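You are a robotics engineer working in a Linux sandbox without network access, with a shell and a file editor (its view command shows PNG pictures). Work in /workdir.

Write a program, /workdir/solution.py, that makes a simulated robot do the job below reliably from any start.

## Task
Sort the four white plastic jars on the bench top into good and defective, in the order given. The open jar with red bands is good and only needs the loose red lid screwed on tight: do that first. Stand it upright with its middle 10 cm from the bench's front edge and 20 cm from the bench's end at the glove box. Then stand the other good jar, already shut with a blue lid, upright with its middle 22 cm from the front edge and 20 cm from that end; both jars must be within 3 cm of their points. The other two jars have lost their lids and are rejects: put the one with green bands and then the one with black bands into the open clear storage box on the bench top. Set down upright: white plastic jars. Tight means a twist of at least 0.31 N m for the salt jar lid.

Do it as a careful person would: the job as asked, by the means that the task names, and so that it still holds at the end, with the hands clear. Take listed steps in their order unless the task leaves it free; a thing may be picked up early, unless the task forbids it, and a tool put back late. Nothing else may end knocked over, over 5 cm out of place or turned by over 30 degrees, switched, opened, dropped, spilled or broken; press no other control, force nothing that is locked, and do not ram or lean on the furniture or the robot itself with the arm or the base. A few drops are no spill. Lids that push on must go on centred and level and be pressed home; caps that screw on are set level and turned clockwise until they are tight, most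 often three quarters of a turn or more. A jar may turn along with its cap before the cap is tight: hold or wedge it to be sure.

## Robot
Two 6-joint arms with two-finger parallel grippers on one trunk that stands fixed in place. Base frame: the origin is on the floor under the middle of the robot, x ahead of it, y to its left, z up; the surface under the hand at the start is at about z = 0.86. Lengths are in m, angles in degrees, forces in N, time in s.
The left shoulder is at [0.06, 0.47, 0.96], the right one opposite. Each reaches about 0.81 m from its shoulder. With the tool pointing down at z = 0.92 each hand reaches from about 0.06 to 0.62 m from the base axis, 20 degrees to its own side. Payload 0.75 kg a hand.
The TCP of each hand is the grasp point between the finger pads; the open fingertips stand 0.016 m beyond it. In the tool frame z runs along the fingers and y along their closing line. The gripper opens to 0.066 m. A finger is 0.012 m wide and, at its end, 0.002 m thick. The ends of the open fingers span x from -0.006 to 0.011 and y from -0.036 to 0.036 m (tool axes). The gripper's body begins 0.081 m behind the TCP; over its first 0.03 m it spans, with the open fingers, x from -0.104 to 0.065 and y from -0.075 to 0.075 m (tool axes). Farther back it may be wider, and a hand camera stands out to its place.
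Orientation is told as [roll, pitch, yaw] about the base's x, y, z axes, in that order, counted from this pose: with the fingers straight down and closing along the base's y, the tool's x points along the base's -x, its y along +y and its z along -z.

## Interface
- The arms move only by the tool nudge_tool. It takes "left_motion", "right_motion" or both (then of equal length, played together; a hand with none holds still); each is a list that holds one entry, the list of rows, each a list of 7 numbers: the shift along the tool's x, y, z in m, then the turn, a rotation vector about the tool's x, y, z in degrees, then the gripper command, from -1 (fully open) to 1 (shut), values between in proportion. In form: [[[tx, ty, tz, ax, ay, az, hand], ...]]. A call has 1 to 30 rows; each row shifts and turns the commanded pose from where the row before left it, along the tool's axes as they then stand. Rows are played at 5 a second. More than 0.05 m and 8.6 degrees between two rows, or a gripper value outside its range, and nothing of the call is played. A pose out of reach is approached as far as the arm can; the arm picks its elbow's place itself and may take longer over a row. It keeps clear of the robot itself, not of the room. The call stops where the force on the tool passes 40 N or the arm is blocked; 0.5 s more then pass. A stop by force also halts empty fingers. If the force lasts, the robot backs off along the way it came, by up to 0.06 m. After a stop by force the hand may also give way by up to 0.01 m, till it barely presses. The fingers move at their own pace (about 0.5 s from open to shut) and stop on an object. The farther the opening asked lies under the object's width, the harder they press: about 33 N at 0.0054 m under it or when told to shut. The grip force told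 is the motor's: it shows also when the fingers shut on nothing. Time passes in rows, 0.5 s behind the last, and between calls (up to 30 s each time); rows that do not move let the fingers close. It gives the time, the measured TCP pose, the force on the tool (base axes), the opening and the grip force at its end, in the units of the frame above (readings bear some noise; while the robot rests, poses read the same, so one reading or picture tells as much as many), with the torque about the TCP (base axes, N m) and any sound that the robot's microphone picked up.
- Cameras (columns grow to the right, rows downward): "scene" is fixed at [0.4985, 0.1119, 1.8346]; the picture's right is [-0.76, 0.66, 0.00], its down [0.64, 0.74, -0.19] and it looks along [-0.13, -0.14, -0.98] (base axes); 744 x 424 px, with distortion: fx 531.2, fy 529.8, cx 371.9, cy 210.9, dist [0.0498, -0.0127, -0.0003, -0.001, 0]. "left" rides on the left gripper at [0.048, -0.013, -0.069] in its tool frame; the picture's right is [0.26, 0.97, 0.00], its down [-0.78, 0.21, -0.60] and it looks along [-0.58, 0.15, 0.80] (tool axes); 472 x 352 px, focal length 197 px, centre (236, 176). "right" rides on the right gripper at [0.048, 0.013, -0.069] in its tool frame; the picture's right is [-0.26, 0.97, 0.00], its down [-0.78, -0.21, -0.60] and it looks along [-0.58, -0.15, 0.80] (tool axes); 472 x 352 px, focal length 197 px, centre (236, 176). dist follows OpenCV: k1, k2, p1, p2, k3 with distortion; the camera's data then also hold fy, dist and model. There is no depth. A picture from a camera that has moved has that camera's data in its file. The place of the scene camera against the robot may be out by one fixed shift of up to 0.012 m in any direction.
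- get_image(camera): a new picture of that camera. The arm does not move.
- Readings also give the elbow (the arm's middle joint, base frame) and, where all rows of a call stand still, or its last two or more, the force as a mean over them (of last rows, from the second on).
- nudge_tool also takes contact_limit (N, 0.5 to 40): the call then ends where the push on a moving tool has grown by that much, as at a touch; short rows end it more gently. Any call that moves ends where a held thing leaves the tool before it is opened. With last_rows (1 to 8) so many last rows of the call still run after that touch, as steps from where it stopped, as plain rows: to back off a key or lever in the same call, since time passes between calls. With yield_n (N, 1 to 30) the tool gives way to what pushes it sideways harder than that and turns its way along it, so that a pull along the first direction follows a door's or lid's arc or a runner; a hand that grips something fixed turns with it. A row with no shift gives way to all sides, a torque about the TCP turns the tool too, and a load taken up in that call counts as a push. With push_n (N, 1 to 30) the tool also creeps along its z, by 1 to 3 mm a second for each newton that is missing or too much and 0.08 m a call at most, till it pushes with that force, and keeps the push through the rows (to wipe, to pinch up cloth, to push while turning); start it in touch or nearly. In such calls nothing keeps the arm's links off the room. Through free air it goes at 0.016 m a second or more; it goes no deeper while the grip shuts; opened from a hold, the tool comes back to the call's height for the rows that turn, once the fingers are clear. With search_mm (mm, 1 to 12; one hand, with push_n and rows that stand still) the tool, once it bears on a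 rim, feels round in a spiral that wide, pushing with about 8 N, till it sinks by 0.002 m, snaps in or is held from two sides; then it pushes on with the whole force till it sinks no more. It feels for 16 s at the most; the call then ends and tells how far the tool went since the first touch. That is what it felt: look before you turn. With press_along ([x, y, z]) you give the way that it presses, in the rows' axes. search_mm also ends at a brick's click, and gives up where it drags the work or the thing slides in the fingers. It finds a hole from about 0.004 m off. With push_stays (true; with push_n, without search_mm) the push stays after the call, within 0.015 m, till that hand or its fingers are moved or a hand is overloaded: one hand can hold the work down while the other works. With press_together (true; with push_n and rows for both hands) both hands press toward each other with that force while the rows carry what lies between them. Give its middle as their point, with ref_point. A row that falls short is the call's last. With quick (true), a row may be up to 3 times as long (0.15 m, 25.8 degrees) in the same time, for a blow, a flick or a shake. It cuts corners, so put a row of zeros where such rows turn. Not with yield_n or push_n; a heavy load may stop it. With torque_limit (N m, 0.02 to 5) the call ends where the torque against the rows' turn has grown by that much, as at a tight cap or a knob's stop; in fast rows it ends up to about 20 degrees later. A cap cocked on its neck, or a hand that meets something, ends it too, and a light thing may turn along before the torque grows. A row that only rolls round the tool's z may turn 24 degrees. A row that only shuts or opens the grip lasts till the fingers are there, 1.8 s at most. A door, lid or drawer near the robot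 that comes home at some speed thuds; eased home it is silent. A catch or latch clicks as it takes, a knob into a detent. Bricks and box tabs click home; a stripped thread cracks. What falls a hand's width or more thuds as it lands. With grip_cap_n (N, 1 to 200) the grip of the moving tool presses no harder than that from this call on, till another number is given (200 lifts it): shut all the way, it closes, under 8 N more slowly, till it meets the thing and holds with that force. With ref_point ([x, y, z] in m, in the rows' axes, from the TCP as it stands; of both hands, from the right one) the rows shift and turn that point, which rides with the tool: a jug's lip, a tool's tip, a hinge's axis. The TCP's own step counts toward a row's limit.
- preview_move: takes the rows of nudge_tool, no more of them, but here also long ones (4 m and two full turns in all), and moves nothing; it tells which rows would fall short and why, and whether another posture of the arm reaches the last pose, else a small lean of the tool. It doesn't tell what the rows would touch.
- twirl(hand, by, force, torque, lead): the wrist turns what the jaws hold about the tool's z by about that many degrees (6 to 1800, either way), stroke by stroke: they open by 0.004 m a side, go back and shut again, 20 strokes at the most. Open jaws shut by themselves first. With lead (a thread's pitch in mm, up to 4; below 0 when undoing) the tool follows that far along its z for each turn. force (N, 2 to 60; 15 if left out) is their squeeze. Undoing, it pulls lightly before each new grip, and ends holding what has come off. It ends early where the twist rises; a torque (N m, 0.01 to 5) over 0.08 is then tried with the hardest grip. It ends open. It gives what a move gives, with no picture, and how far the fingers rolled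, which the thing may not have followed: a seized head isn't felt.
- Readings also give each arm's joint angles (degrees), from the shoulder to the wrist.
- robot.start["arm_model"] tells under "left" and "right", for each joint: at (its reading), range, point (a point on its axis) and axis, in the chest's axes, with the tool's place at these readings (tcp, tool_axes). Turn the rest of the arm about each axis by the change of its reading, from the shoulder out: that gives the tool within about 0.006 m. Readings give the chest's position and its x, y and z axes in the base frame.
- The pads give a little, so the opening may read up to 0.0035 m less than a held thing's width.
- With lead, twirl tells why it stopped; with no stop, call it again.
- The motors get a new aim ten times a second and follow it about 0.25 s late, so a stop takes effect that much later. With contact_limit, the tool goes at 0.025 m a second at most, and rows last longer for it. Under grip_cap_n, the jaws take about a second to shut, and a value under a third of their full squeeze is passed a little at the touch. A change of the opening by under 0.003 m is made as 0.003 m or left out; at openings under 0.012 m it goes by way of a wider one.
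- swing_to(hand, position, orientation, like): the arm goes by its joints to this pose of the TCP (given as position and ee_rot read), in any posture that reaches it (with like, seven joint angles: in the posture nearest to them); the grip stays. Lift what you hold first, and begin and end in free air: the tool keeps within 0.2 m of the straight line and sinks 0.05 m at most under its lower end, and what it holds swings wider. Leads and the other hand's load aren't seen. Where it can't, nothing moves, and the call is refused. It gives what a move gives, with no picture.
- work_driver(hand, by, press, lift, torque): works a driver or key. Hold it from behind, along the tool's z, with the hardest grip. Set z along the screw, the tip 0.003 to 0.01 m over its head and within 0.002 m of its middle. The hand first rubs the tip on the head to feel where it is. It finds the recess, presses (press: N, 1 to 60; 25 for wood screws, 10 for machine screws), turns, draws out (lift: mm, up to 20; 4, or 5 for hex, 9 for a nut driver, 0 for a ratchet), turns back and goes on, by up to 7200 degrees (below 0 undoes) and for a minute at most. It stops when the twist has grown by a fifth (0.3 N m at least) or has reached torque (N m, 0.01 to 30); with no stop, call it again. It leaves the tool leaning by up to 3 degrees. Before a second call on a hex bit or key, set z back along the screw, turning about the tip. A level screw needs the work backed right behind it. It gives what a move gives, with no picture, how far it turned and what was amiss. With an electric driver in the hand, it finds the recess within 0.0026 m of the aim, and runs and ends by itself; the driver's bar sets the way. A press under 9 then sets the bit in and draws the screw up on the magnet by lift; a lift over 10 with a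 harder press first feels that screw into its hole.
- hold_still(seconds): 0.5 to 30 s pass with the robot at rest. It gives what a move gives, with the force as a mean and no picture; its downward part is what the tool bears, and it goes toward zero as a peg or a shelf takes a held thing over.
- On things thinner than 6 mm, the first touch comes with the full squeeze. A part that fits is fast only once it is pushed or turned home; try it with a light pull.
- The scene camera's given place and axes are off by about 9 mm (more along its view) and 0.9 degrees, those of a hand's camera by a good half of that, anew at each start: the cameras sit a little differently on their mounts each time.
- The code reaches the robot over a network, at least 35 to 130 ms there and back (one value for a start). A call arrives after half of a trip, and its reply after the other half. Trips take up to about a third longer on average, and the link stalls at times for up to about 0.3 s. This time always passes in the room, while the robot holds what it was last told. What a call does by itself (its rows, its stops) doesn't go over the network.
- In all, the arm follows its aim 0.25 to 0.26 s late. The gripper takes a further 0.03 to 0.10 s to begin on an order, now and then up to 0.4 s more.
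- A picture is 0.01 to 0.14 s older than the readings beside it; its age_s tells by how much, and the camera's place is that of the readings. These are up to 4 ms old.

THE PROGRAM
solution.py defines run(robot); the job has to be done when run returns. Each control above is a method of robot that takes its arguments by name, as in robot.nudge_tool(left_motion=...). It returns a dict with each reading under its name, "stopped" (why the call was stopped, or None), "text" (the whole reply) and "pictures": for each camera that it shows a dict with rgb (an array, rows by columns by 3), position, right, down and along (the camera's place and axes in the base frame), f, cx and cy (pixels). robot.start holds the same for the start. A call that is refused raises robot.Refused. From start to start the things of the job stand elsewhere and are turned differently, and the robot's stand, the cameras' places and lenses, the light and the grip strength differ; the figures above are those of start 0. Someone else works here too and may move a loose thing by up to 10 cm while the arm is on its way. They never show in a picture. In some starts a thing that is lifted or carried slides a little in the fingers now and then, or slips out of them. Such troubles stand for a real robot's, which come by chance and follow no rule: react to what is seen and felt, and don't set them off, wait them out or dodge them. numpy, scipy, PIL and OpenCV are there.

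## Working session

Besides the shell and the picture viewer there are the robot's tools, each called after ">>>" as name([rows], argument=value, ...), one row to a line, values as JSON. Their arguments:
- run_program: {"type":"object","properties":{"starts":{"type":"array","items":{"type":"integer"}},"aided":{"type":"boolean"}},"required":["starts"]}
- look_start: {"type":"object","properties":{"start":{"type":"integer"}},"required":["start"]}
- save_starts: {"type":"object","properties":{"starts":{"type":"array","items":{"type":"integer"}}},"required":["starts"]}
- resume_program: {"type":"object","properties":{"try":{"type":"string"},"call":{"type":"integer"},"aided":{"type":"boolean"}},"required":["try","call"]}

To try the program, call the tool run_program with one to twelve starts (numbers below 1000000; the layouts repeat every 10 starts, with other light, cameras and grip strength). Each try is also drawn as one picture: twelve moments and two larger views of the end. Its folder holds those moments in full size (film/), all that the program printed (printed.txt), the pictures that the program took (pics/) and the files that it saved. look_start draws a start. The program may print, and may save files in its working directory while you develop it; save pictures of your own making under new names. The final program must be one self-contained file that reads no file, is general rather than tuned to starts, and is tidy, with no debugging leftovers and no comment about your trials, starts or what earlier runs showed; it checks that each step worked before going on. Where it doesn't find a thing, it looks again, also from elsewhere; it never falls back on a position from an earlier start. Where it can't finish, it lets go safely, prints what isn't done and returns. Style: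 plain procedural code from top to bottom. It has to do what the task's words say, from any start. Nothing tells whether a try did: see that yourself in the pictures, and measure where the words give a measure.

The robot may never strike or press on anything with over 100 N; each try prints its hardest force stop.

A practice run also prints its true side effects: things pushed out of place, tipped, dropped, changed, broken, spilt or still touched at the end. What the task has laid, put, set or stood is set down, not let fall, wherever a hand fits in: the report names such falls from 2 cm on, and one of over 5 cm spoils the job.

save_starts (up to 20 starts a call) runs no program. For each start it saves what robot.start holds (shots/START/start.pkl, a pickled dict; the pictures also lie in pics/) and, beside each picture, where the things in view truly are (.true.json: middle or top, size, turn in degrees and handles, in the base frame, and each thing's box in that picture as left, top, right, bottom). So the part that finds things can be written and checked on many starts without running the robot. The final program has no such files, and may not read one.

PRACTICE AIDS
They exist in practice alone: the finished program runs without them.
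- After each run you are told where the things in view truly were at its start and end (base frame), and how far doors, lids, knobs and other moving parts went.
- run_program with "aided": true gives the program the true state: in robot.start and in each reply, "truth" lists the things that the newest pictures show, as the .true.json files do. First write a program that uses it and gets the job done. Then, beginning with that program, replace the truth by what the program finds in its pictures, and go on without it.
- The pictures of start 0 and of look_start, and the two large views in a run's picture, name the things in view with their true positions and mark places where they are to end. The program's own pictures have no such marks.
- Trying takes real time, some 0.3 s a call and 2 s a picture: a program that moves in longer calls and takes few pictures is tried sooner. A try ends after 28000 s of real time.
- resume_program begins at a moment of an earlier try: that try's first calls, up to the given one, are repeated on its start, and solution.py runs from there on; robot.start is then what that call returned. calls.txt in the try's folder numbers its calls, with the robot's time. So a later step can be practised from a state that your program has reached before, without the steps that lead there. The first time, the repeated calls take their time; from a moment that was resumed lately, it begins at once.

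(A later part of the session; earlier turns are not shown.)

>>> run_program(starts=[100,101,102,103,104,105,106,108], aided=true)

```text
start 100: the program ran to its end; ended at 331 s after 292 calls; force stops 0; side effects: none; picture: runs/014_start100/film.png
truly, at the start (base frame, m): salt jar middle [0.401, 0.108, 0.906], turned 127.0 degrees; front strip of the bench top [0.42, -0.6, 0.86], turned -90.0 degrees; alumina jar middle [0.581, 0.082, 0.906], turned -171.0 degrees; zirconia jar middle [0.599, -0.058, 0.906], turned -111.0 degrees; top storage box middle [0.454, -0.302, 0.911], turned 176.0 degrees; carbon black jar middle [0.427, -0.072, 0.906], turned 33.0 degrees; salt jar lid middle [0.375, 0.01, 0.868], turned -90.0 degrees; alumina jar lid middle [0.581, 0.082, 0.948], turned -171.0 degrees; airlock door clamp middle [0.693, 0.095, 1.1], turned to -0.0 degrees (shut 0.0, open 90.0)
truly, at the end (base frame, m): salt jar middle [0.382, 0.25, 0.906], turned 128.0 degrees; front strip of the bench top [0.42, -0.6, 0.86], turned -90.0 degrees; alumina jar middle [0.503, 0.251, 0.906], turned -121.0 degrees; zirconia jar middle [0.454, -0.34, 0.91], turned 172.0 degrees; top storage box middle [0.454, -0.302, 0.911], turned 176.0 degrees; carbon black jar middle [0.474, -0.227, 0.91], turned 38.0 degrees; salt jar lid middle [0.382, 0.25, 0.949], turned 59.0 degrees; alumina jar lid middle [0.503, 0.251, 0.948], turned -121.0 degrees
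truly, parts that move: airlock door clamp turns from 0 (shut) to 90 (open) degrees: -0 at the start, -0 to -0 on the way, -0 at the end; argon refill valve turns from 0 (shut) to 90 (open) degrees: -0 at the start, -0 to -0 on the way, -0 at the end; box lamp button slides from 0 (shut) to 2 (open) mm: -0 at the start, -0 to -0 on the way, -0 at the end; vacuum valve turns from 0 (shut) to 90 (open) degrees: -0 at the start, -0 to -0 on the way, -0 at the end; vacuum pump button slides from 0 (shut) to 2 (open) mm: -0 at the start, -0 to -0 on the way, -0 at the end; airlock door turns from 0 (shut) to 100 (open) degrees: 0 at the start, 0 to 0 on the way, 0 at the end; balance tare button slides from 0 (shut) to 2 (open) mm: -0 at the start, -0 to -0 on the way, -0 at the end; balance left door slides from 0 (shut) to 150 (open) mm: 0 at the start, 0 to 0 on the way, 0 at the end
Trouble: the jar with black bands has been moved.
Done.

start 101: the program ran to its end; ended at 361 s after 304 calls; force stops 0; side effects: none; picture: runs/014_start101/film.png
truly, at the start (base frame, m): salt jar middle [0.316, 0.092, 0.906], turned -176.0 degrees; front strip of the bench top [0.37, -0.5, 0.86], turned -90.0 degrees; alumina jar middle [0.515, 0.073, 0.906], turned -114.0 degrees; zirconia jar middle [0.513, -0.062, 0.906], turned -71.0 degrees; top storage box middle [0.342, -0.296, 0.911], turned 24.0 degrees; carbon black jar middle [0.355, -0.083, 0.906], turned -105.0 degrees; alumina jar lid middle [0.515, 0.073, 0.948], turned -114.0 degrees; salt jar lid middle [0.29, 0.0, 0.868], turned -90.0 degrees; airlock door clamp middle [0.643, 0.195, 1.1], turned to -0.0 degrees (shut 0.0, open 90.0); sponge middle [0.56, 0.18, 0.876]; teaspoon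 middle [0.54, -0.37, 0.867], turned -86.0 degrees; argon refill valve middle [0.633, 0.347, 1.025], turned to -0.0 degrees (shut 0.0, open 90.0); marker pen middle [0.55, 0.34, 0.869], turned -82.0 degrees; balance tare button middle [0.652, -0.4, 0.917], slid to -0.0 (shut 0.0, open 0.002)
truly, at the end (base frame, m): salt jar middle [0.331, 0.343, 0.906], turned -177.0 degrees; front strip of the bench top [0.37, -0.5, 0.86], turned -90.0 degrees; alumina jar middle [0.451, 0.343, 0.906], turned -114.0 degrees; zirconia jar middle [0.367, -0.328, 0.91], turned -101.0 degrees; top storage box middle [0.342, -0.296, 0.911], turned 24.0 degrees; carbon black jar middle [0.311, -0.215, 0.91], turned -106.0 degrees; salt jar lid middle [0.331, 0.343, 0.949], turned -6.0 degrees; alumina jar lid middle [0.451, 0.343, 0.948], turned -114.0 degrees
truly, parts that move: airlock door clamp turns from 0 (shut) to 90 (open) degrees: -0 at the start, -0 to -0 on the way, -0 at the end; argon refill valve turns from 0 (shut) to 90 (open) degrees: -0 at the start, -0 to -0 on the way, -0 at the end; balance tare button slides from 0 (shut) to 2 (open) mm: -0 at the start, -0 to -0 on the way, -0 at the end; box lamp button slides from 0 (shut) to 2 (open) mm: -0 at the start, -0 to -0 on the way, -0 at the end; vacuum valve turns from 0 (shut) to 90 (open) degrees: -0 at the start, -0 to -0 on the way, -0 at the end; vacuum pump button slides from 0 (shut) to 2 (open) mm: -0 at the start, -0 to -0 on the way, -0 at the end; airlock door turns from 0 (shut) to 100 (open) degrees: 0 at the start, 0 to 0 on the way, 0 at the end; balance left door slides from 0 (shut) to 150 (open) mm: 0 at the start, 0 to 0 on the way, 0 at the end
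Lost sight of the jar with black bands.
Done.

start 102: the program ran to its end; ended at 460 s after 392 calls; force stops 0; side effects: none; picture: runs/014_start102/film.png
truly, at the start (base frame, m): salt jar middle [0.38, 0.015, 0.906], turned -90.0 degrees; front strip of the bench top [0.42, -0.6, 0.86], turned -90.0 degrees; alumina jar middle [0.552, -0.022, 0.906], turned 55.0 degrees; zirconia jar middle [0.538, -0.147, 0.906], turned -94.0 degrees; top storage box middle [0.412, -0.4, 0.911], turned 9.0 degrees; carbon black jar middle [0.396, -0.16, 0.906], turned 6.0 degrees; salt jar lid middle [0.34, -0.065, 0.868], turned -90.0 degrees; alumina jar lid middle [0.552, -0.022, 0.948], turned 55.0 degrees; airlock door clamp middle [0.693, 0.095, 1.1], turned to -0.0 degrees (shut 0.0, open 90.0); sponge middle [0.61, 0.115, 0.876]
truly, at the end (base frame, m): salt jar middle [0.386, 0.247, 0.906], turned -105.0 degrees; front strip of the bench top [0.42, -0.6, 0.86], turned -90.0 degrees; alumina jar middle [0.504, 0.248, 0.906], turned 56.0 degrees; zirconia jar middle [0.409, -0.358, 0.91], turned -100.0 degrees; top storage box middle [0.412, -0.4, 0.911], turned 9.0 degrees; carbon black jar middle [0.417, -0.444, 0.91], turned 4.0 degrees; salt jar lid middle [0.386, 0.247, 0.949], turned -96.0 degrees; alumina jar lid middle [0.504, 0.248, 0.948], turned 56.0 degrees
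truly, parts that move: airlock door clamp turns from 0 (shut) to 90 (open) degrees: -0 at the start, -0 to -0 on the way, -0 at the end; argon refill valve turns from 0 (shut) to 90 (open) degrees: -0 at the start, -0 to -0 on the way, -0 at the end; box lamp button slides from 0 (shut) to 2 (open) mm: -0 at the start, -0 to -0 on the way, -0 at the end; vacuum valve turns from 0 (shut) to 90 (open) degrees: -0 at the start, -0 to -0 on the way, -0 at the end; vacuum pump button slides from 0 (shut) to 2 (open) mm: -0 at the start, -0 to -0 on the way, -0 at the end; airlock door turns from 0 (shut) to 100 (open) degrees: 0 at the start, 0 to 0 on the way, 0 at the end; balance tare button slides from 0 (shut) to 2 (open) mm: -0 at the start, -0 to -0 on the way, -0 at the end; balance left door slides from 0 (shut) to 150 (open) mm: 0 at the start, 0 to 0 on the way, 0 at the end
Trouble: the fingers did not close on the red lid.
Trouble: the jar with black bands has been moved.
Done.

start 103: the program ran to its end; ended at 479 s after 406 calls; force stops 0; side effects: none; picture: runs/014_start103/film.png
truly, at the start (base frame, m): salt jar middle [0.385, 0.126, 0.906], turned 118.0 degrees; front strip of the bench top [0.42, -0.55, 0.86], turned -90.0 degrees; alumina jar middle [0.541, 0.096, 0.906], turned -33.0 degrees; zirconia jar middle [0.537, -0.053, 0.906], turned -177.0 degrees; top storage box middle [0.396, -0.299, 0.911], turned 109.0 degrees; carbon black jar middle [0.382, -0.084, 0.906], turned -130.0 degrees; alumina jar lid middle [0.541, 0.096, 0.948], turned -33.0 degrees; salt jar lid middle [0.34, 0.027, 0.868], turned -90.0 degrees; airlock door clamp middle [0.693, 0.145, 1.1], turned to -0.0 degrees (shut 0.0, open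 90.0); sponge middle [0.61, 0.207, 0.876]; argon refill valve middle [0.683, 0.297, 1.025], turned to -0.0 degrees (shut 0.0, open 90.0); teaspoon middle [0.59, -0.42, 0.867], turned -86.0 degrees; marker pen middle [0.6, 0.367, 0.869], turned -82.0 degrees
truly, at the end (base frame, m): salt jar middle [0.383, 0.296, 0.906], turned 108.0 degrees; front strip of the bench top [0.42, -0.55, 0.86], turned -90.0 degrees; alumina jar middle [0.503, 0.297, 0.906], turned -33.0 degrees; zirconia jar middle [0.473, -0.289, 0.91], turned 164.0 degrees; top storage box middle [0.396, -0.299, 0.911], turned 109.0 degrees; carbon black jar middle [0.349, -0.305, 0.91], turned -131.0 degrees; salt jar lid middle [0.383, 0.296, 0.949], turned -101.0 degrees; alumina jar lid middle [0.503, 0.297, 0.948], turned -33.0 degrees
truly, parts that move: airlock door clamp turns from 0 (shut) to 90 (open) degrees: -0 at the start, -0 to -0 on the way, -0 at the end; argon refill valve turns from 0 (shut) to 90 (open) degrees: -0 at the start, -0 to -0 on the way, -0 at the end; box lamp button slides from 0 (shut) to 2 (open) mm: -0 at the start, -0 to -0 on the way, -0 at the end; vacuum valve turns from 0 (shut) to 90 (open) degrees: -0 at the start, -0 to -0 on the way, -0 at the end; vacuum pump button slides from 0 (shut) to 2 (open) mm: -0 at the start, -0 to -0 on the way, -0 at the end; airlock door turns from 0 (shut) to 100 (open) degrees: 0 at the start, 0 to 0 on the way, 0 at the end; balance left door slides from 0 (shut) to 150 (open) mm: 0 at the start, 0 to 0 on the way, 0 at the end; balance tare button slides from 0 (shut) to 2 (open) mm: -0 at the start, -0 to -0 on the way, -0 at the end
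Trouble: the red lid does not go all the way down.
Done.

start 104: the program ran to its end; ended at 755 s after 633 calls; force stops 0; side effects: none; picture: runs/014_start104/film.png
truly, at the start (base frame, m): salt jar middle [0.348, 0.051, 0.906], turned -4.0 degrees; front strip of the bench top [0.37, -0.6, 0.86], turned -90.0 degrees; alumina jar middle [0.513, 0.028, 0.906], turned -12.0 degrees; zirconia jar middle [0.498, -0.108, 0.906], turned -78.0 degrees; top storage box middle [0.333, -0.363, 0.911], turned -144.0 degrees; carbon black jar middle [0.35, -0.146, 0.906], turned -90.0 degrees; salt jar lid middle [0.29, -0.046, 0.868], turned -90.0 degrees; alumina jar lid middle [0.513, 0.028, 0.948], turned -12.0 degrees; airlock door clamp middle [0.643, 0.095, 1.1], turned to -0.0 degrees (shut 0.0, open 90.0); sponge middle [0.56, 0.134, 0.876]; argon refill valve middle [0.633, 0.247, 1.025], turned to -0.0 degrees (shut 0.0, open 90.0); marker pen middle [0.55, 0.294, 0.869], turned -82.0 degrees
truly, at the end (base frame, m): salt jar middle [0.327, 0.247, 0.906], turned -3.0 degrees; front strip of the bench top [0.37, -0.6, 0.86], turned -90.0 degrees; alumina jar middle [0.448, 0.249, 0.906], turned 79.0 degrees; zirconia jar middle [0.368, -0.395, 0.91], turned -75.0 degrees; top storage box middle [0.333, -0.363, 0.911], turned -144.0 degrees; carbon black jar middle [0.298, -0.322, 0.91], turned -90.0 degrees; salt jar lid middle [0.327, 0.247, 0.949], turned 61.0 degrees; alumina jar lid middle [0.448, 0.249, 0.948], turned 79.0 degrees
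truly, parts that move: airlock door clamp turns from 0 (shut) to 90 (open) degrees: -0 at the start, -0 to -0 on the way, -0 at the end; argon refill valve turns from 0 (shut) to 90 (open) degrees: -0 at the start, -0 to -0 on the way, -0 at the end; box lamp button slides from 0 (shut) to 2 (open) mm: -0 at the start, -0 to -0 on the way, -0 at the end; vacuum valve turns from 0 (shut) to 90 (open) degrees: -0 at the start, -0 to -0 on the way, -0 at the end; vacuum pump button slides from 0 (shut) to 2 (open) mm: -0 at the start, -0 to -0 on the way, -0 at the end; airlock door turns from 0 (shut) to 100 (open) degrees: 0 at the start, 0 to 0 on the way, 0 at the end; balance tare button slides from 0 (shut) to 2 (open) mm: -0 at the start, -0 to -0 on the way, -0 at the end; balance left door slides from 0 (shut) to 150 (open) mm: 0 at the start, 0 to 0 on the way, 0 at the end
Trouble: the red lid does not go all the way down.
Trouble: the jar with green bands has been moved.
Lost sight of the jar with black bands.
Lost sight of the jar with black bands.
Lost sight of the jar with black bands.
Lost sight of the jar with black bands.
Lost sight of the jar with black bands.
Not done: putting the jar with black bands into the box.

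start 105: the program ran to its end; ended at 420 s after 372 calls; force stops 0; side effects: none; picture: runs/014_start105/film.png
truly, at the start (base frame, m): salt jar middle [0.395, 0.095, 0.906], turned 139.0 degrees; front strip of the bench top [0.37, -0.6, 0.86], turned -90.0 degrees; alumina jar middle [0.575, 0.072, 0.906], turned -127.0 degrees; zirconia jar middle [0.576, -0.071, 0.906], turned -153.0 degrees; top storage box middle [0.377, -0.314, 0.911], turned -24.0 degrees; carbon black jar middle [0.399, -0.092, 0.906], turned 127.0 degrees; salt jar lid middle [0.348, 0.01, 0.868], turned -90.0 degrees; alumina jar lid middle [0.575, 0.072, 0.948], turned -127.0 degrees; airlock door clamp middle [0.643, 0.095, 1.1], turned to -0.0 degrees (shut 0.0, open 90.0); argon refill valve middle [0.633, 0.247, 1.025], turned to -0.0 degrees (shut 0.0, open 90.0)
truly, at the end (base frame, m): salt jar middle [0.329, 0.246, 0.906], turned 131.0 degrees; front strip of the bench top [0.37, -0.6, 0.86], turned -90.0 degrees; alumina jar middle [0.447, 0.25, 0.906], turned -66.0 degrees; zirconia jar middle [0.386, -0.273, 0.91], turned -174.0 degrees; top storage box middle [0.377, -0.314, 0.911], turned -24.0 degrees; carbon black jar middle [0.372, -0.36, 0.91], turned 97.0 degrees; salt jar lid middle [0.329, 0.246, 0.949], turned -24.0 degrees; alumina jar lid middle [0.447, 0.25, 0.948], turned -66.0 degrees
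truly, parts that move: airlock door clamp turns from 0 (shut) to 90 (open) degrees: -0 at the start, -0 to -0 on the way, -0 at the end; argon refill valve turns from 0 (shut) to 90 (open) degrees: -0 at the start, -0 to -0 on the way, -0 at the end; box lamp button slides from 0 (shut) to 2 (open) mm: -0 at the start, -0 to -0 on the way, -0 at the end; vacuum valve turns from 0 (shut) to 90 (open) degrees: -0 at the start, -0 to -0 on the way, -0 at the end; vacuum pump button slides from 0 (shut) to 2 (open) mm: -0 at the start, -0 to -0 on the way, -0 at the end; airlock door turns from 0 (shut) to 100 (open) degrees: 0 at the start, 0 to 0 on the way, 0 at the end; balance left door slides from 0 (shut) to 150 (open) mm: 0 at the start, 0 to 0 on the way, 0 at the end; balance tare button slides from 0 (shut) to 2 (open) mm: -0 at the start, -0 to -0 on the way, -0 at the end
Trouble: the red lid does not go all the way down.
Done.

start 106: the program ran to its end; ended at 1014 s after 899 calls; force stops 0; side effects: none; picture: runs/014_start106/film.png
truly, at the start (base frame, m): salt jar middle [0.465, -0.029, 0.906], turned 161.0 degrees; front strip of the bench top [0.52, -0.6, 0.86], turned -90.0 degrees; alumina jar middle [0.654, -0.064, 0.906], turned 149.0 degrees; zirconia jar middle [0.683, -0.2, 0.906], turned -48.0 degrees; top storage box middle [0.501, -0.414, 0.911], turned -53.0 degrees; carbon black jar middle [0.49, -0.224, 0.906], turned -174.0 degrees; salt jar lid middle [0.44, -0.117, 0.868], turned -90.0 degrees; near right rubber glove sleeve middle [0.274, 0.879, 1.167], turned to 0.0 degrees (shut 0.0, open 10.0); alumina jar lid middle [0.654, -0.064, 0.948], turned 149.0 degrees
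truly, at the end (base frame, m): salt jar middle [0.476, 0.248, 0.906], turned 162.0 degrees; front strip of the bench top [0.52, -0.6, 0.86], turned -90.0 degrees; alumina jar middle [0.593, 0.248, 0.906], turned 159.0 degrees; zirconia jar middle [0.551, -0.359, 0.91], turned -8.0 degrees; top storage box middle [0.501, -0.414, 0.911], turned -53.0 degrees; carbon black jar middle [0.49, -0.224, 0.906], turned -174.0 degrees; salt jar lid middle [0.476, 0.248, 0.949], turned -87.0 degrees
truly, parts that move: near right rubber glove sleeve turns from 0 (shut) to 10 (open) degrees: 0 at the start, 0 to 0 on the way, 0 at the end; airlock door clamp turns from 0 (shut) to 90 (open) degrees: -0 at the start, -0 to -0 on the way, -0 at the end; argon refill valve turns from 0 (shut) to 90 (open) degrees: -0 at the start, -0 to -0 on the way, -0 at the end; box lamp button slides from 0 (shut) to 2 (open) mm: -0 at the start, -0 to -0 on the way, -0 at the end; vacuum valve turns from 0 (shut) to 90 (open) degrees: -0 at the start, -0 to -0 on the way, -0 at the end; vacuum pump button slides from 0 (shut) to 2 (open) mm: -0 at the start, -0 to -0 on the way, -0 at the end; airlock door turns from 0 (shut) to 100 (open) degrees: 0 at the start, 0 to 0 on the way, 0 at the end; balance tare button slides from 0 (shut) to 2 (open) mm: -0 at the start, -0 to -0 on the way, -0 at the end
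Trouble: the red lid does not go all the way down.
Lost sight of the jar with red bands.
Trouble: the fingers did not close on the red lid.
Lost sight of the jar with green bands.
Lost sight of the jar with green bands.
Lost sight of the jar with green bands.
Lost sight of the jar with green bands.
Lost sight of the jar with green bands.
Not done: putting the jar with green bands into the box; putting the jar with black bands into the box.

start 108: the program ran to its end; ended at 344 s after 275 calls; force stops 0; side effects: none; picture: runs/014_start108/film.png
truly, at the start (base frame, m): salt jar middle [0.42, 0.195, 0.906], turned 80.0 degrees; front strip of the bench top [0.37, -0.5, 0.86], turned -90.0 degrees; alumina jar middle [0.592, 0.177, 0.906], turned 118.0 degrees; zirconia jar middle [0.625, 0.019, 0.906], turned -156.0 degrees; top storage box middle [0.355, -0.239, 0.911], turned -3.0 degrees; carbon black jar middle [0.443, 0.008, 0.906], turned -99.0 degrees; salt jar lid middle [0.376, 0.11, 0.868], turned -90.0 degrees; airlock door clamp middle [0.643, 0.195, 1.1], turned to -0.0 degrees (shut 0.0, open 90.0); alumina jar lid middle [0.592, 0.177, 0.948], turned 118.0 degrees; teaspoon middle [0.54, -0.37, 0.867], turned -86.0 degrees; argon refill valve middle [0.633, 0.347, 1.025], turned to -0.0 degrees (shut 0.0, open 90.0); balance tare button middle [0.652, -0.4, 0.917], slid to -0.0 (shut 0.0, open 0.002)
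truly, at the end (base frame, m): salt jar middle [0.332, 0.346, 0.906], turned 73.0 degrees; front strip of the bench top [0.37, -0.5, 0.86], turned -90.0 degrees; alumina jar middle [0.451, 0.347, 0.906], turned 168.0 degrees; zirconia jar middle [0.369, -0.195, 0.91], turned -165.0 degrees; top storage box middle [0.355, -0.239, 0.911], turned -3.0 degrees; carbon black jar middle [0.341, -0.287, 0.91], turned -114.0 degrees; salt jar lid middle [0.332, 0.346, 0.949], turned 7.0 degrees; alumina jar lid middle [0.451, 0.347, 0.948], turned 168.0 degrees
truly, parts that move: airlock door clamp turns from 0 (shut) to 90 (open) degrees: -0 at the start, -0 to -0 on the way, -0 at the end; argon refill valve turns from 0 (shut) to 90 (open) degrees: -0 at the start, -0 to -0 on the way, -0 at the end; balance tare button slides from 0 (shut) to 2 (open) mm: -0 at the start, -0 to -0 on the way, -0 at the end; box lamp button slides from 0 (shut) to 2 (open) mm: -0 at the start, -0 to -0 on the way, -0 at the end; vacuum valve turns from 0 (shut) to 90 (open) degrees: -0 at the start, -0 to -0 on the way, -0 at the end; vacuum pump button slides from 0 (shut) to 2 (open) mm: -0 at the start, -0 to -0 on the way, -0 at the end; airlock door turns from 0 (shut) to 100 (open) degrees: 0 at the start, 0 to 0 on the way, 0 at the end; balance left door slides from 0 (shut) to 150 (open) mm: 0 at the start, 0 to 0 on the way, 0 at the end
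Done.
```

```bash
cd /workdir; for s in 103 104 105 106; do echo == $s; grep -v -E "play|scene" runs/014_start$s/dbg.txt | grep -m1 -B14 "all the way" | cut -c1-250; done
```

```text
== 103
   wanted lid True [ 339.8   21.1  860.0] change [ 0.1  0.0  0.0] [ 0.0  0.0] TRUE [ 340.0   27.0  868.0] yaw -90 tilt 0.0
  settle left [-0.8 -0.6  2.3] -> [ 0.9  0.3 -0.5] 1.0s [ 0.1  0.1 -0.1  0.1  0.0 -0.1]
  settle left [ 0.1  0.2 -3.3] -> [ 0.1  0.2 -3.3] 0.0s [ 0.0  0.3  0.1 -0.0 -0.2 -0.1]
> put_down 69.2s ['mouth']
  v024 70.3s left held {'lid': 1.0}
   held lid 1.00 [-2.3 -0.2 -4.5  0.5 -0.3  0.0] open 49.6 mid [ 341.1   22.1  888.3] tilt 0.7 TRUE [ 342.0   27.0  888.0] yaw -90 tilt 0.0
  v025 70.3s left  {'salt': 0.9}
  settle left [ 0.6 -0.3 -2.1] -> [ 0.6 -0.3 -2.1] 0.0s [ 0.0  0.2  0.0  0.0 -0.2  0.1]
  v027 75.9s left held {'lid': 0.81}
   held lid 0.81 [ 1.6  1.3 -2.1 -0.1 15.4  0.0] open 49.6 mid [ 384.1  121.9  990.8] tilt 15.7 TRUE [ 385.0  126.0  988.0] yaw -90 tilt 0.0
  v028 75.9s left  {'salt': 0.82}
   wanted salt True [ 385.8  119.5  860.0] change [ 0.4 -0.5  0.0] [ 0.0  0.0] TRUE [ 385.0  126.0  906.0] yaw 118 tilt 0.0
  settle left [ 0.2  0.0  3.9] -> [-0.4  0.6 -0.5] 4.0s [ 0.0  0.3 -0.4 -0.0  0.6  0.0]
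  settle left [ 0.3 -0.6  7.8] -> [-0.4 -1.0  5.8] 1.0s [-0.2 -0.6 -0.1  0.2  0.0 -0.1]
!! put_down Trouble('the red lid does not go all the way down') 84.4s  l [ 387.0  116.7  962.9] q3 58 q6 -149 F [ 8.1 -9.4 21.3] T [-22.0  16.0   3.0] o 49.6 g 33
== 104
  settle left [ 1.2 -1.7 -3.0] -> [ 1.2 -1.7 -3.0] 0.0s [-0.1  0.6 -0.5  0.3 -0.2  0.0]
> put_down 66.2s ['mouth']
  v025 67.3s left held {'lid': 1.0}
   held lid 1.00 [-1.5  0.0 -6.4  0.1  0.1 -0.0] open 49.0 mid [297.1 -53.4 887.9] tilt 0.4 TRUE [291.0 -49.0 888.0] yaw -90 tilt 0.0
  v026 67.3s left  {'green': 1.0, 'black': 0.8, 'box': 0.31}
   search box old 0.54 new 0.58 [ 339.1 -368.2] [ 338.7 -372.7] 
  v027 67.3s left  {'box': 0.58}
  settle left [ 0.5  1.0 -0.3] -> [ 0.5  1.0 -0.3] 0.0s [ 0.1  0.0  0.0 -0.0  0.1  0.1]
  v029 73.4s left held {'lid': 1.0}
   held lid 1.00 [-1.2  0.1 -6.4 -0.2  0.9 -0.0] open 49.0 mid [ 354.6   47.9  991.1] tilt 0.9 TRUE [ 348.0   52.0  991.0] yaw -70 tilt 0.0
  v030 73.4s left  {'salt': 0.8, 'blue': 0.81, 'green': 0.93, 'black': 1.0, 'box': 0.93}
   wanted salt True [ 353.7   46.8  860.0] change [-0.3 -0.1  0.0] [-0.0 -0.0] TRUE [ 348.0   51.0  906.0] yaw -4 tilt 0.0
  settle left [ 1.1  0.4  1.4] -> [-0.9  0.3  0.4] 1.1s [-0.2 -0.2  0.2  0.4 -0.0  0.2]
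  settle left [ 0.8 -2.4 11.6] -> [ 1.2 -2.1 10.7] 1.1s [ 0.1 -1.1 -0.1 -0.4 -0.6  0.4]
!! put_down Trouble('the red lid does not go all the way down') 78.6s  l [ 355.2   43.7  972.7] q3 81 q6 19 F [  5.6 -10.0  25.5] T [ 59.0 -17.0   5.0] o 49.0 g 33
== 105
   wanted lid True [ 347.5    5.9  860.0] change [-0.1 -0.0  0.0] [ 0.0 -0.0] TRUE [ 348.0   10.0  868.0] yaw -90 tilt 0.0
  settle left [-0.4  0.5 -1.1] -> [-0.4  0.5 -1.1] 0.0s [-0.0 -0.1  0.5  0.0 -0.4 -0.3]
  settle left [-1.2 -0.1 -1.8] -> [-1.2 -0.1 -1.8] 0.0s [ 0.0 -0.1  0.5 -0.3 -0.5  0.1]
> put_down 61.4s ['mouth']
  v004 62.4s left held {'lid': 1.0}
   held lid 1.00 [-2.3 -0.0 -4.3 -0.2  1.2  0.0] open 49.0 mid [ 345.7    5.8  889.5] tilt 1.6 TRUE [ 347.0   10.0  889.0] yaw -90 tilt 0.0
  v005 62.4s left  {'salt': 0.56, 'blue': 0.89, 'black': 1.0}
  settle left [ 0.5  0.2 -1.0] -> [ 0.5  0.2 -1.0] 0.0s [ 0.2 -0.0  0.2 -0.3 -0.2  0.3]
  v007 67.9s left held {'lid': 1.0}
   held lid 1.00 [-2.1  0.0 -4.2 -0.6  2.6  0.0] open 49.0 mid [ 395.3   91.0  991.6] tilt 1.7 TRUE [ 396.0   95.0  991.0] yaw -90 tilt 1.0
  v008 67.9s left  {'salt': 0.88, 'blue': 0.81, 'green': 0.95}
   wanted salt True [ 394.9   90.8  860.0] change [-0.2  0.1  0.0] [-0.0 -0.0] TRUE [ 395.0   95.0  906.0] yaw 139 tilt 0.0
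  settle left [ 0.6 -0.7  0.1] -> [ 0.6 -0.7  0.1] 0.0s [ 0.1 -0.0 -0.0 -0.2 -0.3  0.3]
  settle left [ 2.0 -1.4 11.2] -> [ 2.1 -1.4 11.2] 0.9s [-0.0 -1.2  0.1  0.5 -0.8  0.5]
!! put_down Trouble('the red lid does not go all the way down') 71.7s  l [ 398.9   89.7  971.0] q3 76 q6 -68 F [-2.1  4.5 20.9] T [ 9.0  9.0 -4.0] o 49.0 g 27
== 106
   search black old 0.00 new 0.44 [ 488.6 -230.9] [ 502.5 -229.0] 
   search box old 0.27 new 0.40 [ 501.0 -422.3] [ 472.0 -446.0] 
  v027 127.8s left held {'lid': 1.0}
   held lid 1.00 [-1.8 -0.1 -6.9 -0.1 -0.1 -0.0] open 49.5 mid [ 437.1    1.8  886.9] tilt 0.4 TRUE [ 437.0    8.0  887.0] yaw -81 tilt 1.0
  v028 127.8s left  {'blue': 0.75, 'green': 0.63, 'black': 0.52, 'box': 0.95}
  settle left [-0.7 -0.8 -2.2] -> [-0.7 -0.8 -2.2] 0.0s [-0.1  0.2  0.2 -0.1 -0.1 -0.0]
   search black old 0.00 new 0.44 [ 488.6 -230.9] [ 502.5 -229.0] 
   search box old 0.27 new 0.40 [ 501.0 -422.3] [ 472.0 -447.3] 
  v030 133.8s left held {'lid': 1.0}
   held lid 1.00 [-1.7 -0.1 -6.7 -0.0  0.7 -0.0] open 49.5 mid [ 434.8  122.5  985.1] tilt 1.0 TRUE [ 435.0  129.0  985.0] yaw -81 tilt 1.0
  v031 133.8s left  {'salt': 0.76, 'blue': 0.86, 'green': 0.85, 'box': 0.94}
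   wanted salt True [ 436.0  123.1  860.0] change [ 0.1 -0.3  0.0] [-0.0 -0.0] TRUE [ 437.0  129.0  906.0] yaw 161 tilt 0.0
  settle left [-0.4 -0.4 -1.2] -> [-0.4 -0.4 -1.2] 0.0s [ 0.1  0.0  0.3 -0.4 -0.3  0.2]
  settle left [ 5.4 -1.2 11.2] -> [ 1.8 -0.5 11.0] 1.0s [ 0.1 -1.0 -0.4 -0.2 -0.1  0.5]
!! put_down Trouble('the red lid does not go all the way down') 137.7s  l [ 438.6  121.2  973.3] q3 81 q6 23 F [ 9.5 -4.9 25.6] T [ 22.0 -64.0  11.0] o 49.5 g 33
```

```bash
cd /workdir && for s in 101 102 103 104 105 106 107 108 109; do echo == $s; awk '/put_down.*mouth/{f=1} f&&/back_off/{exit} f' runs/012_start$s/dbg.txt | grep settle | tail -2; done; for s in 100 101 102 108; do echo == $s;  awk '/put_down.*mouth/{f=1} f&&/> tighten/{exit} f' runs/014_start$s/dbg.txt | grep -E "settle|held lid|wanted" | tail -5| cut -c1-200; done; for s in 102 106; do echo == $s; grep -v -E "scene|search" runs/014_start$s/dbg.txt | grep -m1 -B17 "did not close on the red" | cut -c1-220; done
```

```text
== 101
  settle left [-1.8 -0.8 -0.1] -> [-1.8 -0.8 -0.1] 0.0s [-0.2 -0.1  0.2 -0.0 -0.1 -0.3]
  settle left [-0.2 -0.1  1.8] -> [-0.2 -0.1  1.8] 0.0s [-0.1 -0.3  0.2  0.2 -0.1 -0.2]
== 102
  settle left [ 1.1 -0.1  5.4] -> [ 0.0  0.6 -0.1] 1.0s [ 0.1 -0.2  0.4 -0.1 -0.4  0.2]
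  settle left [ 0.5 -0.5  2.9] -> [ 0.5 -0.5  2.9] 0.0s [ 0.0 -0.1 -0.4 -0.0  0.3 -0.2]
== 103
  settle left [ 1.4 -1.0  2.5] -> [ 0.4 -0.3  0.1] 1.0s [ 0.0 -0.0  0.0  0.0 -0.2 -0.1]
  settle left [ 0.4 -0.3 12.0] -> [-0.5  0.1 -4.3] 3.0s [-0.0  0.2  0.5 -0.1 -0.5  0.2]
== 104
  settle left [-1.1  0.3  0.1] -> [ 0.7  0.1 -0.0] 6.2s [ 0.2  0.0 -0.0 -0.4 -0.1  0.4]
  settle left [ 1.4 -0.6  2.8] -> [ 1.4 -0.6  2.8] 0.0s [ 0.2 -0.2 -0.2 -0.3 -0.2  0.3]
== 105
  settle left [ 0.9 -0.9  0.5] -> [ 0.0  0.7  0.1] 1.9s [ 0.0  0.0 -0.1  0.1  0.2  0.2]
  settle left [  0.4   1.1  11.2] -> [ 0.1  0.6 -1.7] 8.1s [-0.0  0.3 -0.1  0.2  0.2 -0.0]
== 106
  settle right [ 0.9 -1.3  1.4] -> [ 0.0 -0.1 -0.6] 7.9s [-0.0  0.1 -0.0  0.2  0.1 -0.0]
  settle right [  1.9   0.4  10.5] -> [-1.2 -0.2 -0.7] 5.8s [ 0.0 -0.0  0.1  0.4  0.2  0.9]
== 107
  settle left [ 0.0 -0.2 -1.4] -> [ 0.0 -0.2 -1.4] 0.0s [ 0.0  0.2 -0.1 -0.0  0.1  0.1]
  settle left [-0.1  0.1  2.1] -> [-0.1  0.1  2.1] 0.0s [ 0.0 -0.3 -0.0 -0.1  0.0  0.1]
== 108
  settle left [ 0.2 -0.2  0.3] -> [ 0.2 -0.2  0.3] 0.0s [ 0.0  0.1 -0.3 -0.0  0.2  0.1]
  settle left [ 1.3 -1.8  4.6] -> [ 0.4 -1.7  2.4] 1.0s [ 0.0 -0.3 -0.0 -0.4 -0.4  0.1]
== 109
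  settle left [-2.2  0.8 -2.5] -> [-0.2  0.4  0.6] 1.0s [ 0.1 -0.1  0.1 -0.1  0.0  0.2]
  settle left [-0.0 -0.4  2.2] -> [-0.0 -0.4  2.2] 0.0s [ 0.1 -0.1 -0.2 -0.4  0.2  0.3]
== 100
   held lid 1.00 [-2.0  0.1 -6.7  0.1  0.7 -0.0] open 49.9 mid [ 410.6   99.3  993.0] tilt 0.3 TRUE [ 401.0  107.0  992.0] yaw -90 tilt 1.0
   wanted salt True [ 409.6  100.3  860.0] change [-0.2  0.1  0.0] [-0.0 -0.0] TRUE [ 401.0  108.0  906.0] yaw 127 tilt 0.0
  settle left [ 0.7 -1.0  2.4] -> [ 0.5 -0.2 -0.2] 1.0s [ 0.1 -0.1  0.3 -0.2 -0.6  0.1]
  settle left [ 5.5 -1.2 11.3] -> [ 0.8 -0.7  1.2] 1.0s [ 0.0 -0.2  0.1 -0.1 -0.4  0.3]
   wanted salt True [ 411.3   99.4  860.0] change [ 0.7 -0.0  0.0] [ 0.0 -0.0] TRUE [ 403.0  108.0  906.0] yaw 127 tilt 0.0
== 101
   held lid 0.99 [-3.3 -0.1 -6.0  0.2 -0.6 -0.0] open 49.6 mid [ 326.9   94.3  990.6] tilt 0.2 TRUE [ 317.0   91.0  990.0] yaw -90 tilt 1.0
   wanted salt True [ 325.2   94.2  860.0] change [-0.5 -0.3  0.0] [-0.0 -0.0] TRUE [ 316.0   92.0  906.0] yaw -176 tilt 0.0
  settle left [ 0.7  0.5  1.0] -> [ 0.7  0.5  1.0] 0.0s [ 0.0 -0.2  0.1  0.1 -0.1  0.4]
  settle left [-0.0 -0.4  2.2] -> [-0.0 -0.4  2.2] 0.0s [-0.1 -0.1 -0.3  0.1  0.3  0.1]
   wanted salt True [ 325.2   93.4  860.0] change [-0.0 -0.4  0.0] [ 0.0  0.0] TRUE [ 315.0   91.0  906.0] yaw -176 tilt 0.0
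== 102
   held lid 1.00 [-0.3 -0.1 -4.7  0.4  1.2  0.0] open 49.3 mid [ 347.9   69.5  996.6] tilt 0.4 TRUE [ 347.0   71.0  996.0] yaw -30 tilt 1.0
   wanted salt True [ 345.3   68.5  860.0] change [-0.2 -1.0 -0.0] [ 0.0  0.0] TRUE [ 343.0   70.0  906.0] yaw -90 tilt 0.0
  settle right [ 3.1 -0.7  1.2] -> [-0.3  0.6 -1.1] 1.9s [-0.0  0.1  0.0  0.3 -0.1 -0.2]
  settle right [-0.3 -0.0  2.5] -> [-0.3 -0.0  2.5] 0.0s [-0.0 -0.4  0.3  0.1 -0.3 -0.0]
   wanted salt True [ 346.6   70.0  860.0] change [ 1.6  1.4  0.0] [-0.0  0.0] TRUE [ 345.0   71.0  906.0] yaw -90 tilt 0.0
== 108
   held lid 0.98 [-4.0 -0.1 -6.9  0.7  0.6  0.0] open 49.1 mid [ 416.4  196.7  987.7] tilt 0.8 TRUE [ 421.0  194.0  987.0] yaw -90 tilt 0.0
   wanted salt True [ 415.7  197.5  860.0] change [ 0.2  0.1  0.0] [-0.0 -0.0] TRUE [ 420.0  195.0  906.0] yaw 80 tilt 0.0
  settle left [-0.6 -0.7  0.6] -> [-0.6 -0.7  0.6] 0.0s [-0.2 -0.2  0.1  0.2 -0.2 -0.3]
  settle left [ 1.2 -1.4  6.2] -> [ 0.2 -1.7  2.9] 1.0s [ 0.0 -0.4  0.1 -0.4 -0.4  0.0]
   wanted salt True [ 416.5  197.9  860.0] change [ 0.5  2.4  0.0] [ 0.0 -0.0] TRUE [ 421.0  196.0  906.0] yaw 77 tilt 0.0
== 102
    play 30 q6 -60 z 967.6 Tz 0.08 open 49.6 
    play 8 q6 -149 z 970.6 Tz -0.04 open 65.8 
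    play 4 q6 -149 z 970.7 Tz -0.02 open 49.0 
STOP 195.2s stopped in row 28 (left hand): the held thing left the tool; the comma l [ 334.4   62.9  972.9] q3 66 q6 -67 F [-9.6 14.6 -7.1] T [-29.0 -18.0  -3.0] o 0.0 g 18 r [ 353.1   61.8  919.9] q3 99 q6 -34 F [ 0.0 -
    play 30 q6 -67 z 972.9 Tz -0.03 open 0.0 stopped in row 28 (left hand): the held thing left the tool;
    play 1 q6 -66 z 972.9 Tz 0.03 open 0.0 
    play 1 q6 -65 z 972.9 Tz 0.05 open 0.0 
    play 1 q6 -63 z 973.0 Tz 0.01 open 0.0 
    play 1 q6 -62 z 973.0 Tz 0.07 open 0.0 
    play 1 q6 -60 z 973.0 Tz 0.06 open 0.0 
    play 1 q6 -59 z 973.1 Tz 0.06 open 0.0 
    play 1 q6 -57 z 973.0 Tz 0.04 open 0.0 
    play 1 q6 -56 z 972.9 Tz 0.03 open 0.0 
    play 1 q6 -55 z 973.0 Tz 0.07 open 0.0 
    play 1 q6 -53 z 972.8 Tz 0.04 open 0.0 
    play 8 q6 -145 z 976.4 Tz -1.24 open 66.1 
    play 4 q6 -150 z 976.2 Tz -0.04 open 0.0 
!! tighten Trouble('the fingers did not close on the red lid') 206.9s  l [ 333.8   59.7  976.2] q3 66 q6 -150 F [ 3.5 -7.0  5.6] T [23.0 25.0 -4.0] o 0.0 g 18 r [ 349.8   64.4  920.4] q3 99 q6 -34 F [-1.4  0.1 -0.1] T [-
== 106
    play 1 q6 66 z 974.1 Tz 0.04 open 0.0 
    play 1 q6 68 z 974.6 Tz 0.01 open 0.0 
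    play 1 q6 69 z 976.2 Tz 0.02 open 0.0 
    play 1 q6 71 z 975.7 Tz 0.05 open 0.0 
    play 1 q6 72 z 975.7 Tz 0.04 open 0.0 
    play 1 q6 74 z 975.6 Tz 0.03 open 0.0 
    play 1 q6 75 z 975.6 Tz 0.01 open 0.0 
    play 1 q6 77 z 975.6 Tz 0.01 open 0.0 
    play 1 q6 78 z 975.5 Tz -0.01 open 0.0 
    play 1 q6 79 z 975.4 Tz 0.02 open 0.0 
    play 1 q6 81 z 975.3 Tz 0.05 open 0.0 
    play 1 q6 83 z 975.3 Tz 0.02 open 0.0 
    play 1 q6 84 z 975.3 Tz 0.01 open 0.0 
    play 1 q6 86 z 975.1 Tz 0.05 open 0.0 
    play 1 q6 87 z 975.1 Tz 0.06 open 0.0 
    play 8 q6 -9 z 974.6 Tz -0.04 open 66.0 
    play 4 q6 -10 z 972.7 Tz 0.01 open 0.0 
!! tighten Trouble('the fingers did not close on the red lid') 446.9s  l [ 435.6  124.7  972.7] q3 63 q6 -10 F [ 12.9 -12.2   7.3] T [ 14.0  38.0   1.0] o 0.0 g 26 r [ 434.7  119.8  917.9] q3 61 q6 64 F [ 1.2  1.0  0.5] 
```

```bash
cd /workdir && for s in 102 106 100; do echo == $s; grep -v -E "scene|search|  v[0-9]" runs/014_start$s/dbg.txt | awk '/> tighten/{f=1} f&&/pick_up/{exit} f' | grep -v -E "play 1 " | cut -c1-200 | head -42; done
```

```text
== 102
> tighten 111.6s []
   wanted salt True [ 346.0   70.5  860.0] change [-0.6  0.5 -0.0] [ 0.0  0.0] TRUE [ 345.0   71.0  906.0] yaw -90 tilt 0.0
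  settle right [ 0.0 -1.2  0.0] -> [ 0.0 -1.2  0.0] 0.0s [-0.0 -0.2  0.2  0.3  0.2 -0.0]
   wanted salt True [ 345.8   70.5  860.0] change [-0.2 -0.0 -0.0] [ 0.0  0.0] TRUE [ 345.0   71.0  906.0] yaw -90 tilt 0.0
  settle right [ 0.2 -2.1  0.8] -> [-0.1 -0.1 -0.7] 4.8s [ 0.1  0.2 -0.0  0.2 -0.3 -0.3]
   wanted salt True [ 346.0   70.4  860.0] change [ 0.2 -0.1  0.0] [ 0.0  0.0] TRUE [ 345.0   71.0  906.0] yaw -90 tilt 0.0
  settle right [-0.9  1.5  2.0] -> [ 0.7  0.5  0.8] 1.0s [-0.1 -0.0 -0.2 -0.1  0.2 -0.0]
   wanted salt True [ 347.2   69.0  860.8] change [ 1.2 -1.3  0.8] [-0.1  0.3] TRUE [ 346.0   70.0  906.0] yaw -91 tilt 0.0
  settle left [-1.1 -0.4  1.8] -> [ 0.4  0.5 -1.0] 0.9s [ 0.1  0.1 -0.1 -0.1  0.1 -0.2]
   wanted salt True [ 347.4   69.1  860.7] change [ 0.2  0.0 -0.1] [-0.4  0.1] TRUE [ 346.0   70.0  907.0] yaw -91 tilt 0.0
  settle left [ 1.3  0.4 -1.3] -> [-1.1 -0.5  0.5] 3.0s [-0.1 -0.1  0.0 -0.1  0.0 -0.2]
    play 4 q6 -150 z 964.4 Tz -0.01 open 49.3 
    play 30 q6 -60 z 966.3 Tz 0.04 open 49.6 
    play 8 q6 -149 z 966.9 Tz 0.04 open 66.1 
    play 4 q6 -150 z 967.1 Tz 0.01 open 49.9 
    play 30 q6 -60 z 967.1 Tz 0.09 open 49.9 
    play 8 q6 -149 z 967.7 Tz 0.00 open 65.8 
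    play 4 q6 -149 z 967.9 Tz 0.00 open 49.6 
    play 30 q6 -60 z 967.4 Tz 0.13 open 49.6 
    play 8 q6 -149 z 968.0 Tz 0.01 open 65.5 
    play 4 q6 -149 z 968.1 Tz -0.07 open 49.6 
    play 30 q6 -60 z 967.6 Tz 0.08 open 49.6 
    play 8 q6 -149 z 970.6 Tz -0.04 open 65.8 
    play 4 q6 -149 z 970.7 Tz -0.02 open 49.0 
STOP 195.2s stopped in row 28 (left hand): the held thing left the tool; the comma l [ 334.4   62.9  972.9] q3 66 q6 -67 F [-9.6 14.6 -7.1] T [-29.0 -18.0  -3.0] o 0.0 g 18 r [ 353.1   61.8  919.9] q3
    play 30 q6 -67 z 972.9 Tz -0.03 open 0.0 stopped in row 28 (left hand): the held thing left the tool;
    play 8 q6 -145 z 976.4 Tz -1.24 open 66.1 
    play 4 q6 -150 z 976.2 Tz -0.04 open 0.0 
!! tighten Trouble('the fingers did not close on the red lid') 206.9s  l [ 333.8   59.7  976.2] q3 66 q6 -150 F [ 3.5 -7.0  5.6] T [23.0 25.0 -4.0] o 0.0 g 18 r [ 349.8   64.4  920.4] q3 99 q6 -34 F [
> free_hands 206.9s []
> back_off 206.9s ['left']
> back_off 214.0s ['right']
> tighten 223.8s []
   wanted salt True [ 344.1   52.9  860.0] change [-0.7  0.0  0.0] [ 0.0  0.0] TRUE [ 344.0   54.0  906.0] yaw -105 tilt 0.0
  settle right [ 0.4 -0.5 -0.2] -> [ 0.4 -0.5 -0.2] 0.0s [-0.0  0.0  0.0  0.1 -0.1  0.1]
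   wanted salt True [ 344.3   53.0  860.0] change [ 0.2  0.1 -0.0] [ 0.0  0.0] TRUE [ 344.0   54.0  906.0] yaw -105 tilt 0.0
  settle right [ 0.2 -0.7  0.1] -> [ 0.2 -0.7  0.1] 0.0s [-0.0 -0.1  0.1  0.1  0.1  0.2]
   wanted salt True [ 344.4   53.3  860.0] change [ 0.1  0.3  0.0] [ 0.0  0.0] TRUE [ 344.0   54.0  906.0] yaw -105 tilt 0.0
  settle right [ 0.7 -0.1 -0.0] -> [ 0.7 -0.1 -0.0] 0.0s [-0.1  0.0 -0.1  0.2  0.1  0.2]
   wanted salt True [ 345.2   53.9  859.1] change [ 0.8  0.6 -0.9] [ 0.0  0.1] TRUE [ 344.0   55.0  907.0] yaw -105 tilt 0.0
  settle left [  0.5   0.5  11.0] -> [-0.2  0.1 -0.4] 2.9s [-0.0  0.0  0.0 -0.0  0.0  0.1]
   wanted salt True [ 345.3   54.6  858.8] change [ 0.1  0.7 -0.3] [ 0.2  0.1] TRUE [ 345.0   55.0  907.0] yaw -105 tilt 0.0
== 106
> tighten 305.9s []
   wanted salt True [ 432.5  123.5  860.0] change [-0.9 -1.0 -0.0] [-0.0 -0.0] TRUE [ 433.0  130.0  906.0] yaw 162 tilt 0.0
  settle right [ 0.0 -1.9  2.2] -> [-0.0  0.9 -0.3] 1.9s [ 0.1  0.1 -0.1  0.4  0.1 -0.4]
   wanted salt True [ 432.3  123.8  860.0] change [-0.2  0.3  0.0] [-0.0 -0.0] TRUE [ 433.0  130.0  906.0] yaw 162 tilt 0.0
  settle right [-0.4  0.9 -7.4] -> [ 0.3 -0.6 -1.1] 1.9s [-0.0  0.0  0.2  0.3  0.0 -0.1]
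   wanted salt True [ 432.0  123.5  860.0] change [-0.3 -0.3 -0.0] [-0.0 -0.0] TRUE [ 433.0  130.0  906.0] yaw 162 tilt 0.0
  settle right [-2.5  0.3  3.3] -> [ 0.6  1.1  0.0] 0.9s [ 0.0  0.3 -0.7 -0.9  0.1  0.8]
   wanted salt True [ 433.6  124.9  861.0] change [ 1.6  1.3  1.0] [ 0.5 -0.5] TRUE [ 434.0  131.0  907.0] yaw 162 tilt 0.0
  settle left [ 0.2  0.7  9.9] -> [-0.7 -1.0 -0.8] 2.9s [-0.2  0.2 -0.2  0.1  0.1  0.2]
   wanted salt True [ 433.9  124.9  860.5] change [ 0.3  0.1 -0.5] [ 0.4 -0.3] TRUE [ 434.0  131.0  907.0] yaw 162 tilt 0.0
  settle left [-0.4 -2.2 -1.5] -> [-0.6 -0.7  0.4] 1.9s [-0.0 -0.0 -0.0 -0.2  0.0  0.1]
    play 4 q6 -10 z 965.6 Tz 0.04 open 49.0 
    play 30 q6 80 z 966.5 Tz 0.10 open 49.0 
    play 8 q6 -9 z 966.5 Tz -0.03 open 66.0 
    play 4 q6 -9 z 968.1 Tz -0.01 open 49.5 
    play 30 q6 80 z 967.0 Tz 0.13 open 49.5 
    play 8 q6 -9 z 969.2 Tz -0.02 open 65.5 
    play 4 q6 -9 z 969.0 Tz -0.01 open 49.3 
    play 30 q6 80 z 968.1 Tz 0.13 open 49.3 
    play 8 q6 -9 z 969.6 Tz 0.00 open 66.0 
    play 4 q6 -9 z 969.7 Tz -0.07 open 49.3 
    play 30 q6 80 z 969.5 Tz 0.29 open 49.0 
    play 8 q6 -8 z 971.6 Tz -0.02 open 66.0 
    play 4 q6 -9 z 971.9 Tz 0.02 open 48.8 
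STOP 392.1s stopped in row 1 (left hand): the held thing left the tool; the comman l [ 434.8  124.9  974.2] q3 63 q6 -8 F [-12.0  10.3  -6.3] T [-15.0 -26.0  -5.0] o 0.0 g 26 r [ 434.4  119.8  918.1] 
    play 30 q6 -8 z 974.2 Tz -0.05 open 0.0 stopped in row 1 (left hand): the held thing left the tool; 
    play 8 q6 -9 z 974.6 Tz -0.04 open 66.0 
    play 4 q6 -10 z 972.7 Tz 0.01 open 0.0 
!! tighten Trouble('the fingers did not close on the red lid') 446.9s  l [ 435.6  124.7  972.7] q3 63 q6 -10 F [ 12.9 -12.2   7.3] T [ 14.0  38.0   1.0] o 0.0 g 26 r [ 434.7  119.8  917.9] q3 61 q6 64
> free_hands 446.9s []
> back_off 446.9s ['left']
> back_off 453.6s ['right']
> tighten 462.6s []
   wanted salt True [ 434.1  125.0  860.0] change [ 0.0  0.0 -0.4] [ 0.0  0.0] TRUE [ 435.0  131.0  906.0] yaw 162 tilt 0.0
  settle right [ 0.6 -1.3  0.7] -> [ 0.4  0.0 -0.9] 0.9s [-0.1  0.1  0.0 -0.3  0.0  0.3]
   wanted salt True [ 434.1  125.0  860.0] change [ 0.0  0.0  0.0] [ 0.0  0.0] TRUE [ 435.0  131.0  906.0] yaw 162 tilt 0.0
  settle right [ 1.5 -1.1 -0.5] -> [ 0.4 -0.1 -1.3] 3.9s [-0.0  0.1 -0.2  0.4  0.1  0.2]
   wanted salt True [ 434.1  125.0  860.0] change [ 0.0  0.0  0.0] [ 0.0  0.0] TRUE [ 435.0  131.0  906.0] yaw 162 tilt 0.0
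  settle right [ 2.6 -0.4  1.7] -> [-1.0  0.4 -1.2] 0.9s [ 0.1  0.1 -0.2  0.6 -0.2 -0.2]
   wanted salt True [ 434.9  125.0  858.9] change [ 0.8  0.0 -1.1] [ 0.1  0.0] TRUE [ 434.0  131.0  907.0] yaw 162 tilt 0.0
  settle left [-0.3  0.8  4.1] -> [-0.2 -0.7 -2.0] 3.0s [-0.0  0.2  0.0 -0.1 -0.1  0.1]
   wanted salt True [ 435.0  125.2  858.2] change [ 0.1  0.1 -0.7] [ 0.1  0.0] TRUE [ 434.0  131.0  907.0] yaw 162 tilt 0.0
== 100
> tighten 77.0s []
   wanted salt True [ 411.1   99.7  860.0] change [-0.2  0.2 -0.0] [ 0.0  0.0] TRUE [ 403.0  108.0  906.0] yaw 127 tilt 0.0
  settle right [-0.5 -0.2 -0.0] -> [-0.5 -0.2 -0.0] 0.0s [ 0.1 -0.0  0.1 -0.1 -0.1 -0.1]
   wanted salt True [ 411.3   99.8  860.0] change [ 0.2  0.2 -0.0] [-0.0  0.0] TRUE [ 403.0  108.0  906.0] yaw 127 tilt 0.0
  settle right [-0.6 -1.2 -0.2] -> [-0.4  0.8 -1.1] 1.9s [ 0.0  0.2 -0.1 -0.1  0.1  0.2]
   wanted salt True [ 411.3   99.8  860.0] change [ 0.0  0.0 -0.0] [ 0.0  0.0] TRUE [ 403.0  108.0  906.0] yaw 127 tilt 0.0
  settle right [ 0.2  0.5  0.4] -> [ 0.2  0.5  0.4] 0.0s [-0.0 -0.0 -0.1  0.3  0.2 -0.4]
   wanted salt True [ 411.4  101.3  860.8] change [ 0.0  1.5  0.8] [-0.1 -0.2] TRUE [ 403.0  109.0  907.0] yaw 127 tilt 0.0
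  settle left [ 0.1  0.5  7.1] -> [-0.3 -0.0 -1.0] 0.9s [ 0.0 -0.0  0.2 -0.1 -0.2 -0.2]
   wanted salt True [ 411.5  101.5  860.9] change [ 0.1  0.2  0.1] [-0.3 -0.1] TRUE [ 403.0  110.0  907.0] yaw 127 tilt 0.0
  settle left [-0.7 -0.1 -0.5] -> [-0.7 -0.1 -0.5] 0.0s [-0.0 -0.2  0.5 -0.1 -0.4  0.1]
    play 4 q6 60 z 962.2 Tz -0.02 open 49.6 
    play 30 q6 150 z 961.2 Tz 0.12 open 49.9 
    play 8 q6 62 z 958.2 Tz -0.02 open 65.8 
    play 4 q6 61 z 958.2 Tz -0.10 open 49.0 
    play 30 q6 150 z 957.2 Tz 0.13 open 49.0 
    play 8 q6 61 z 957.1 Tz -0.04 open 66.0 
    play 4 q6 61 z 957.2 Tz -0.03 open 49.3 
    play 30 q6 89 z 956.8 Tz -0.09 open 49.3 stopped in row 12 (left hand): the torque grew by the amount
> back_off 135.2s ['left']
> back_off 140.9s ['right']
   wanted salt True [ 410.4  102.5  860.0] change [-1.1  1.1 -0.9] [ 0.0  0.0] TRUE [ 402.0  111.0  906.0] yaw 128 tilt 0.0
```

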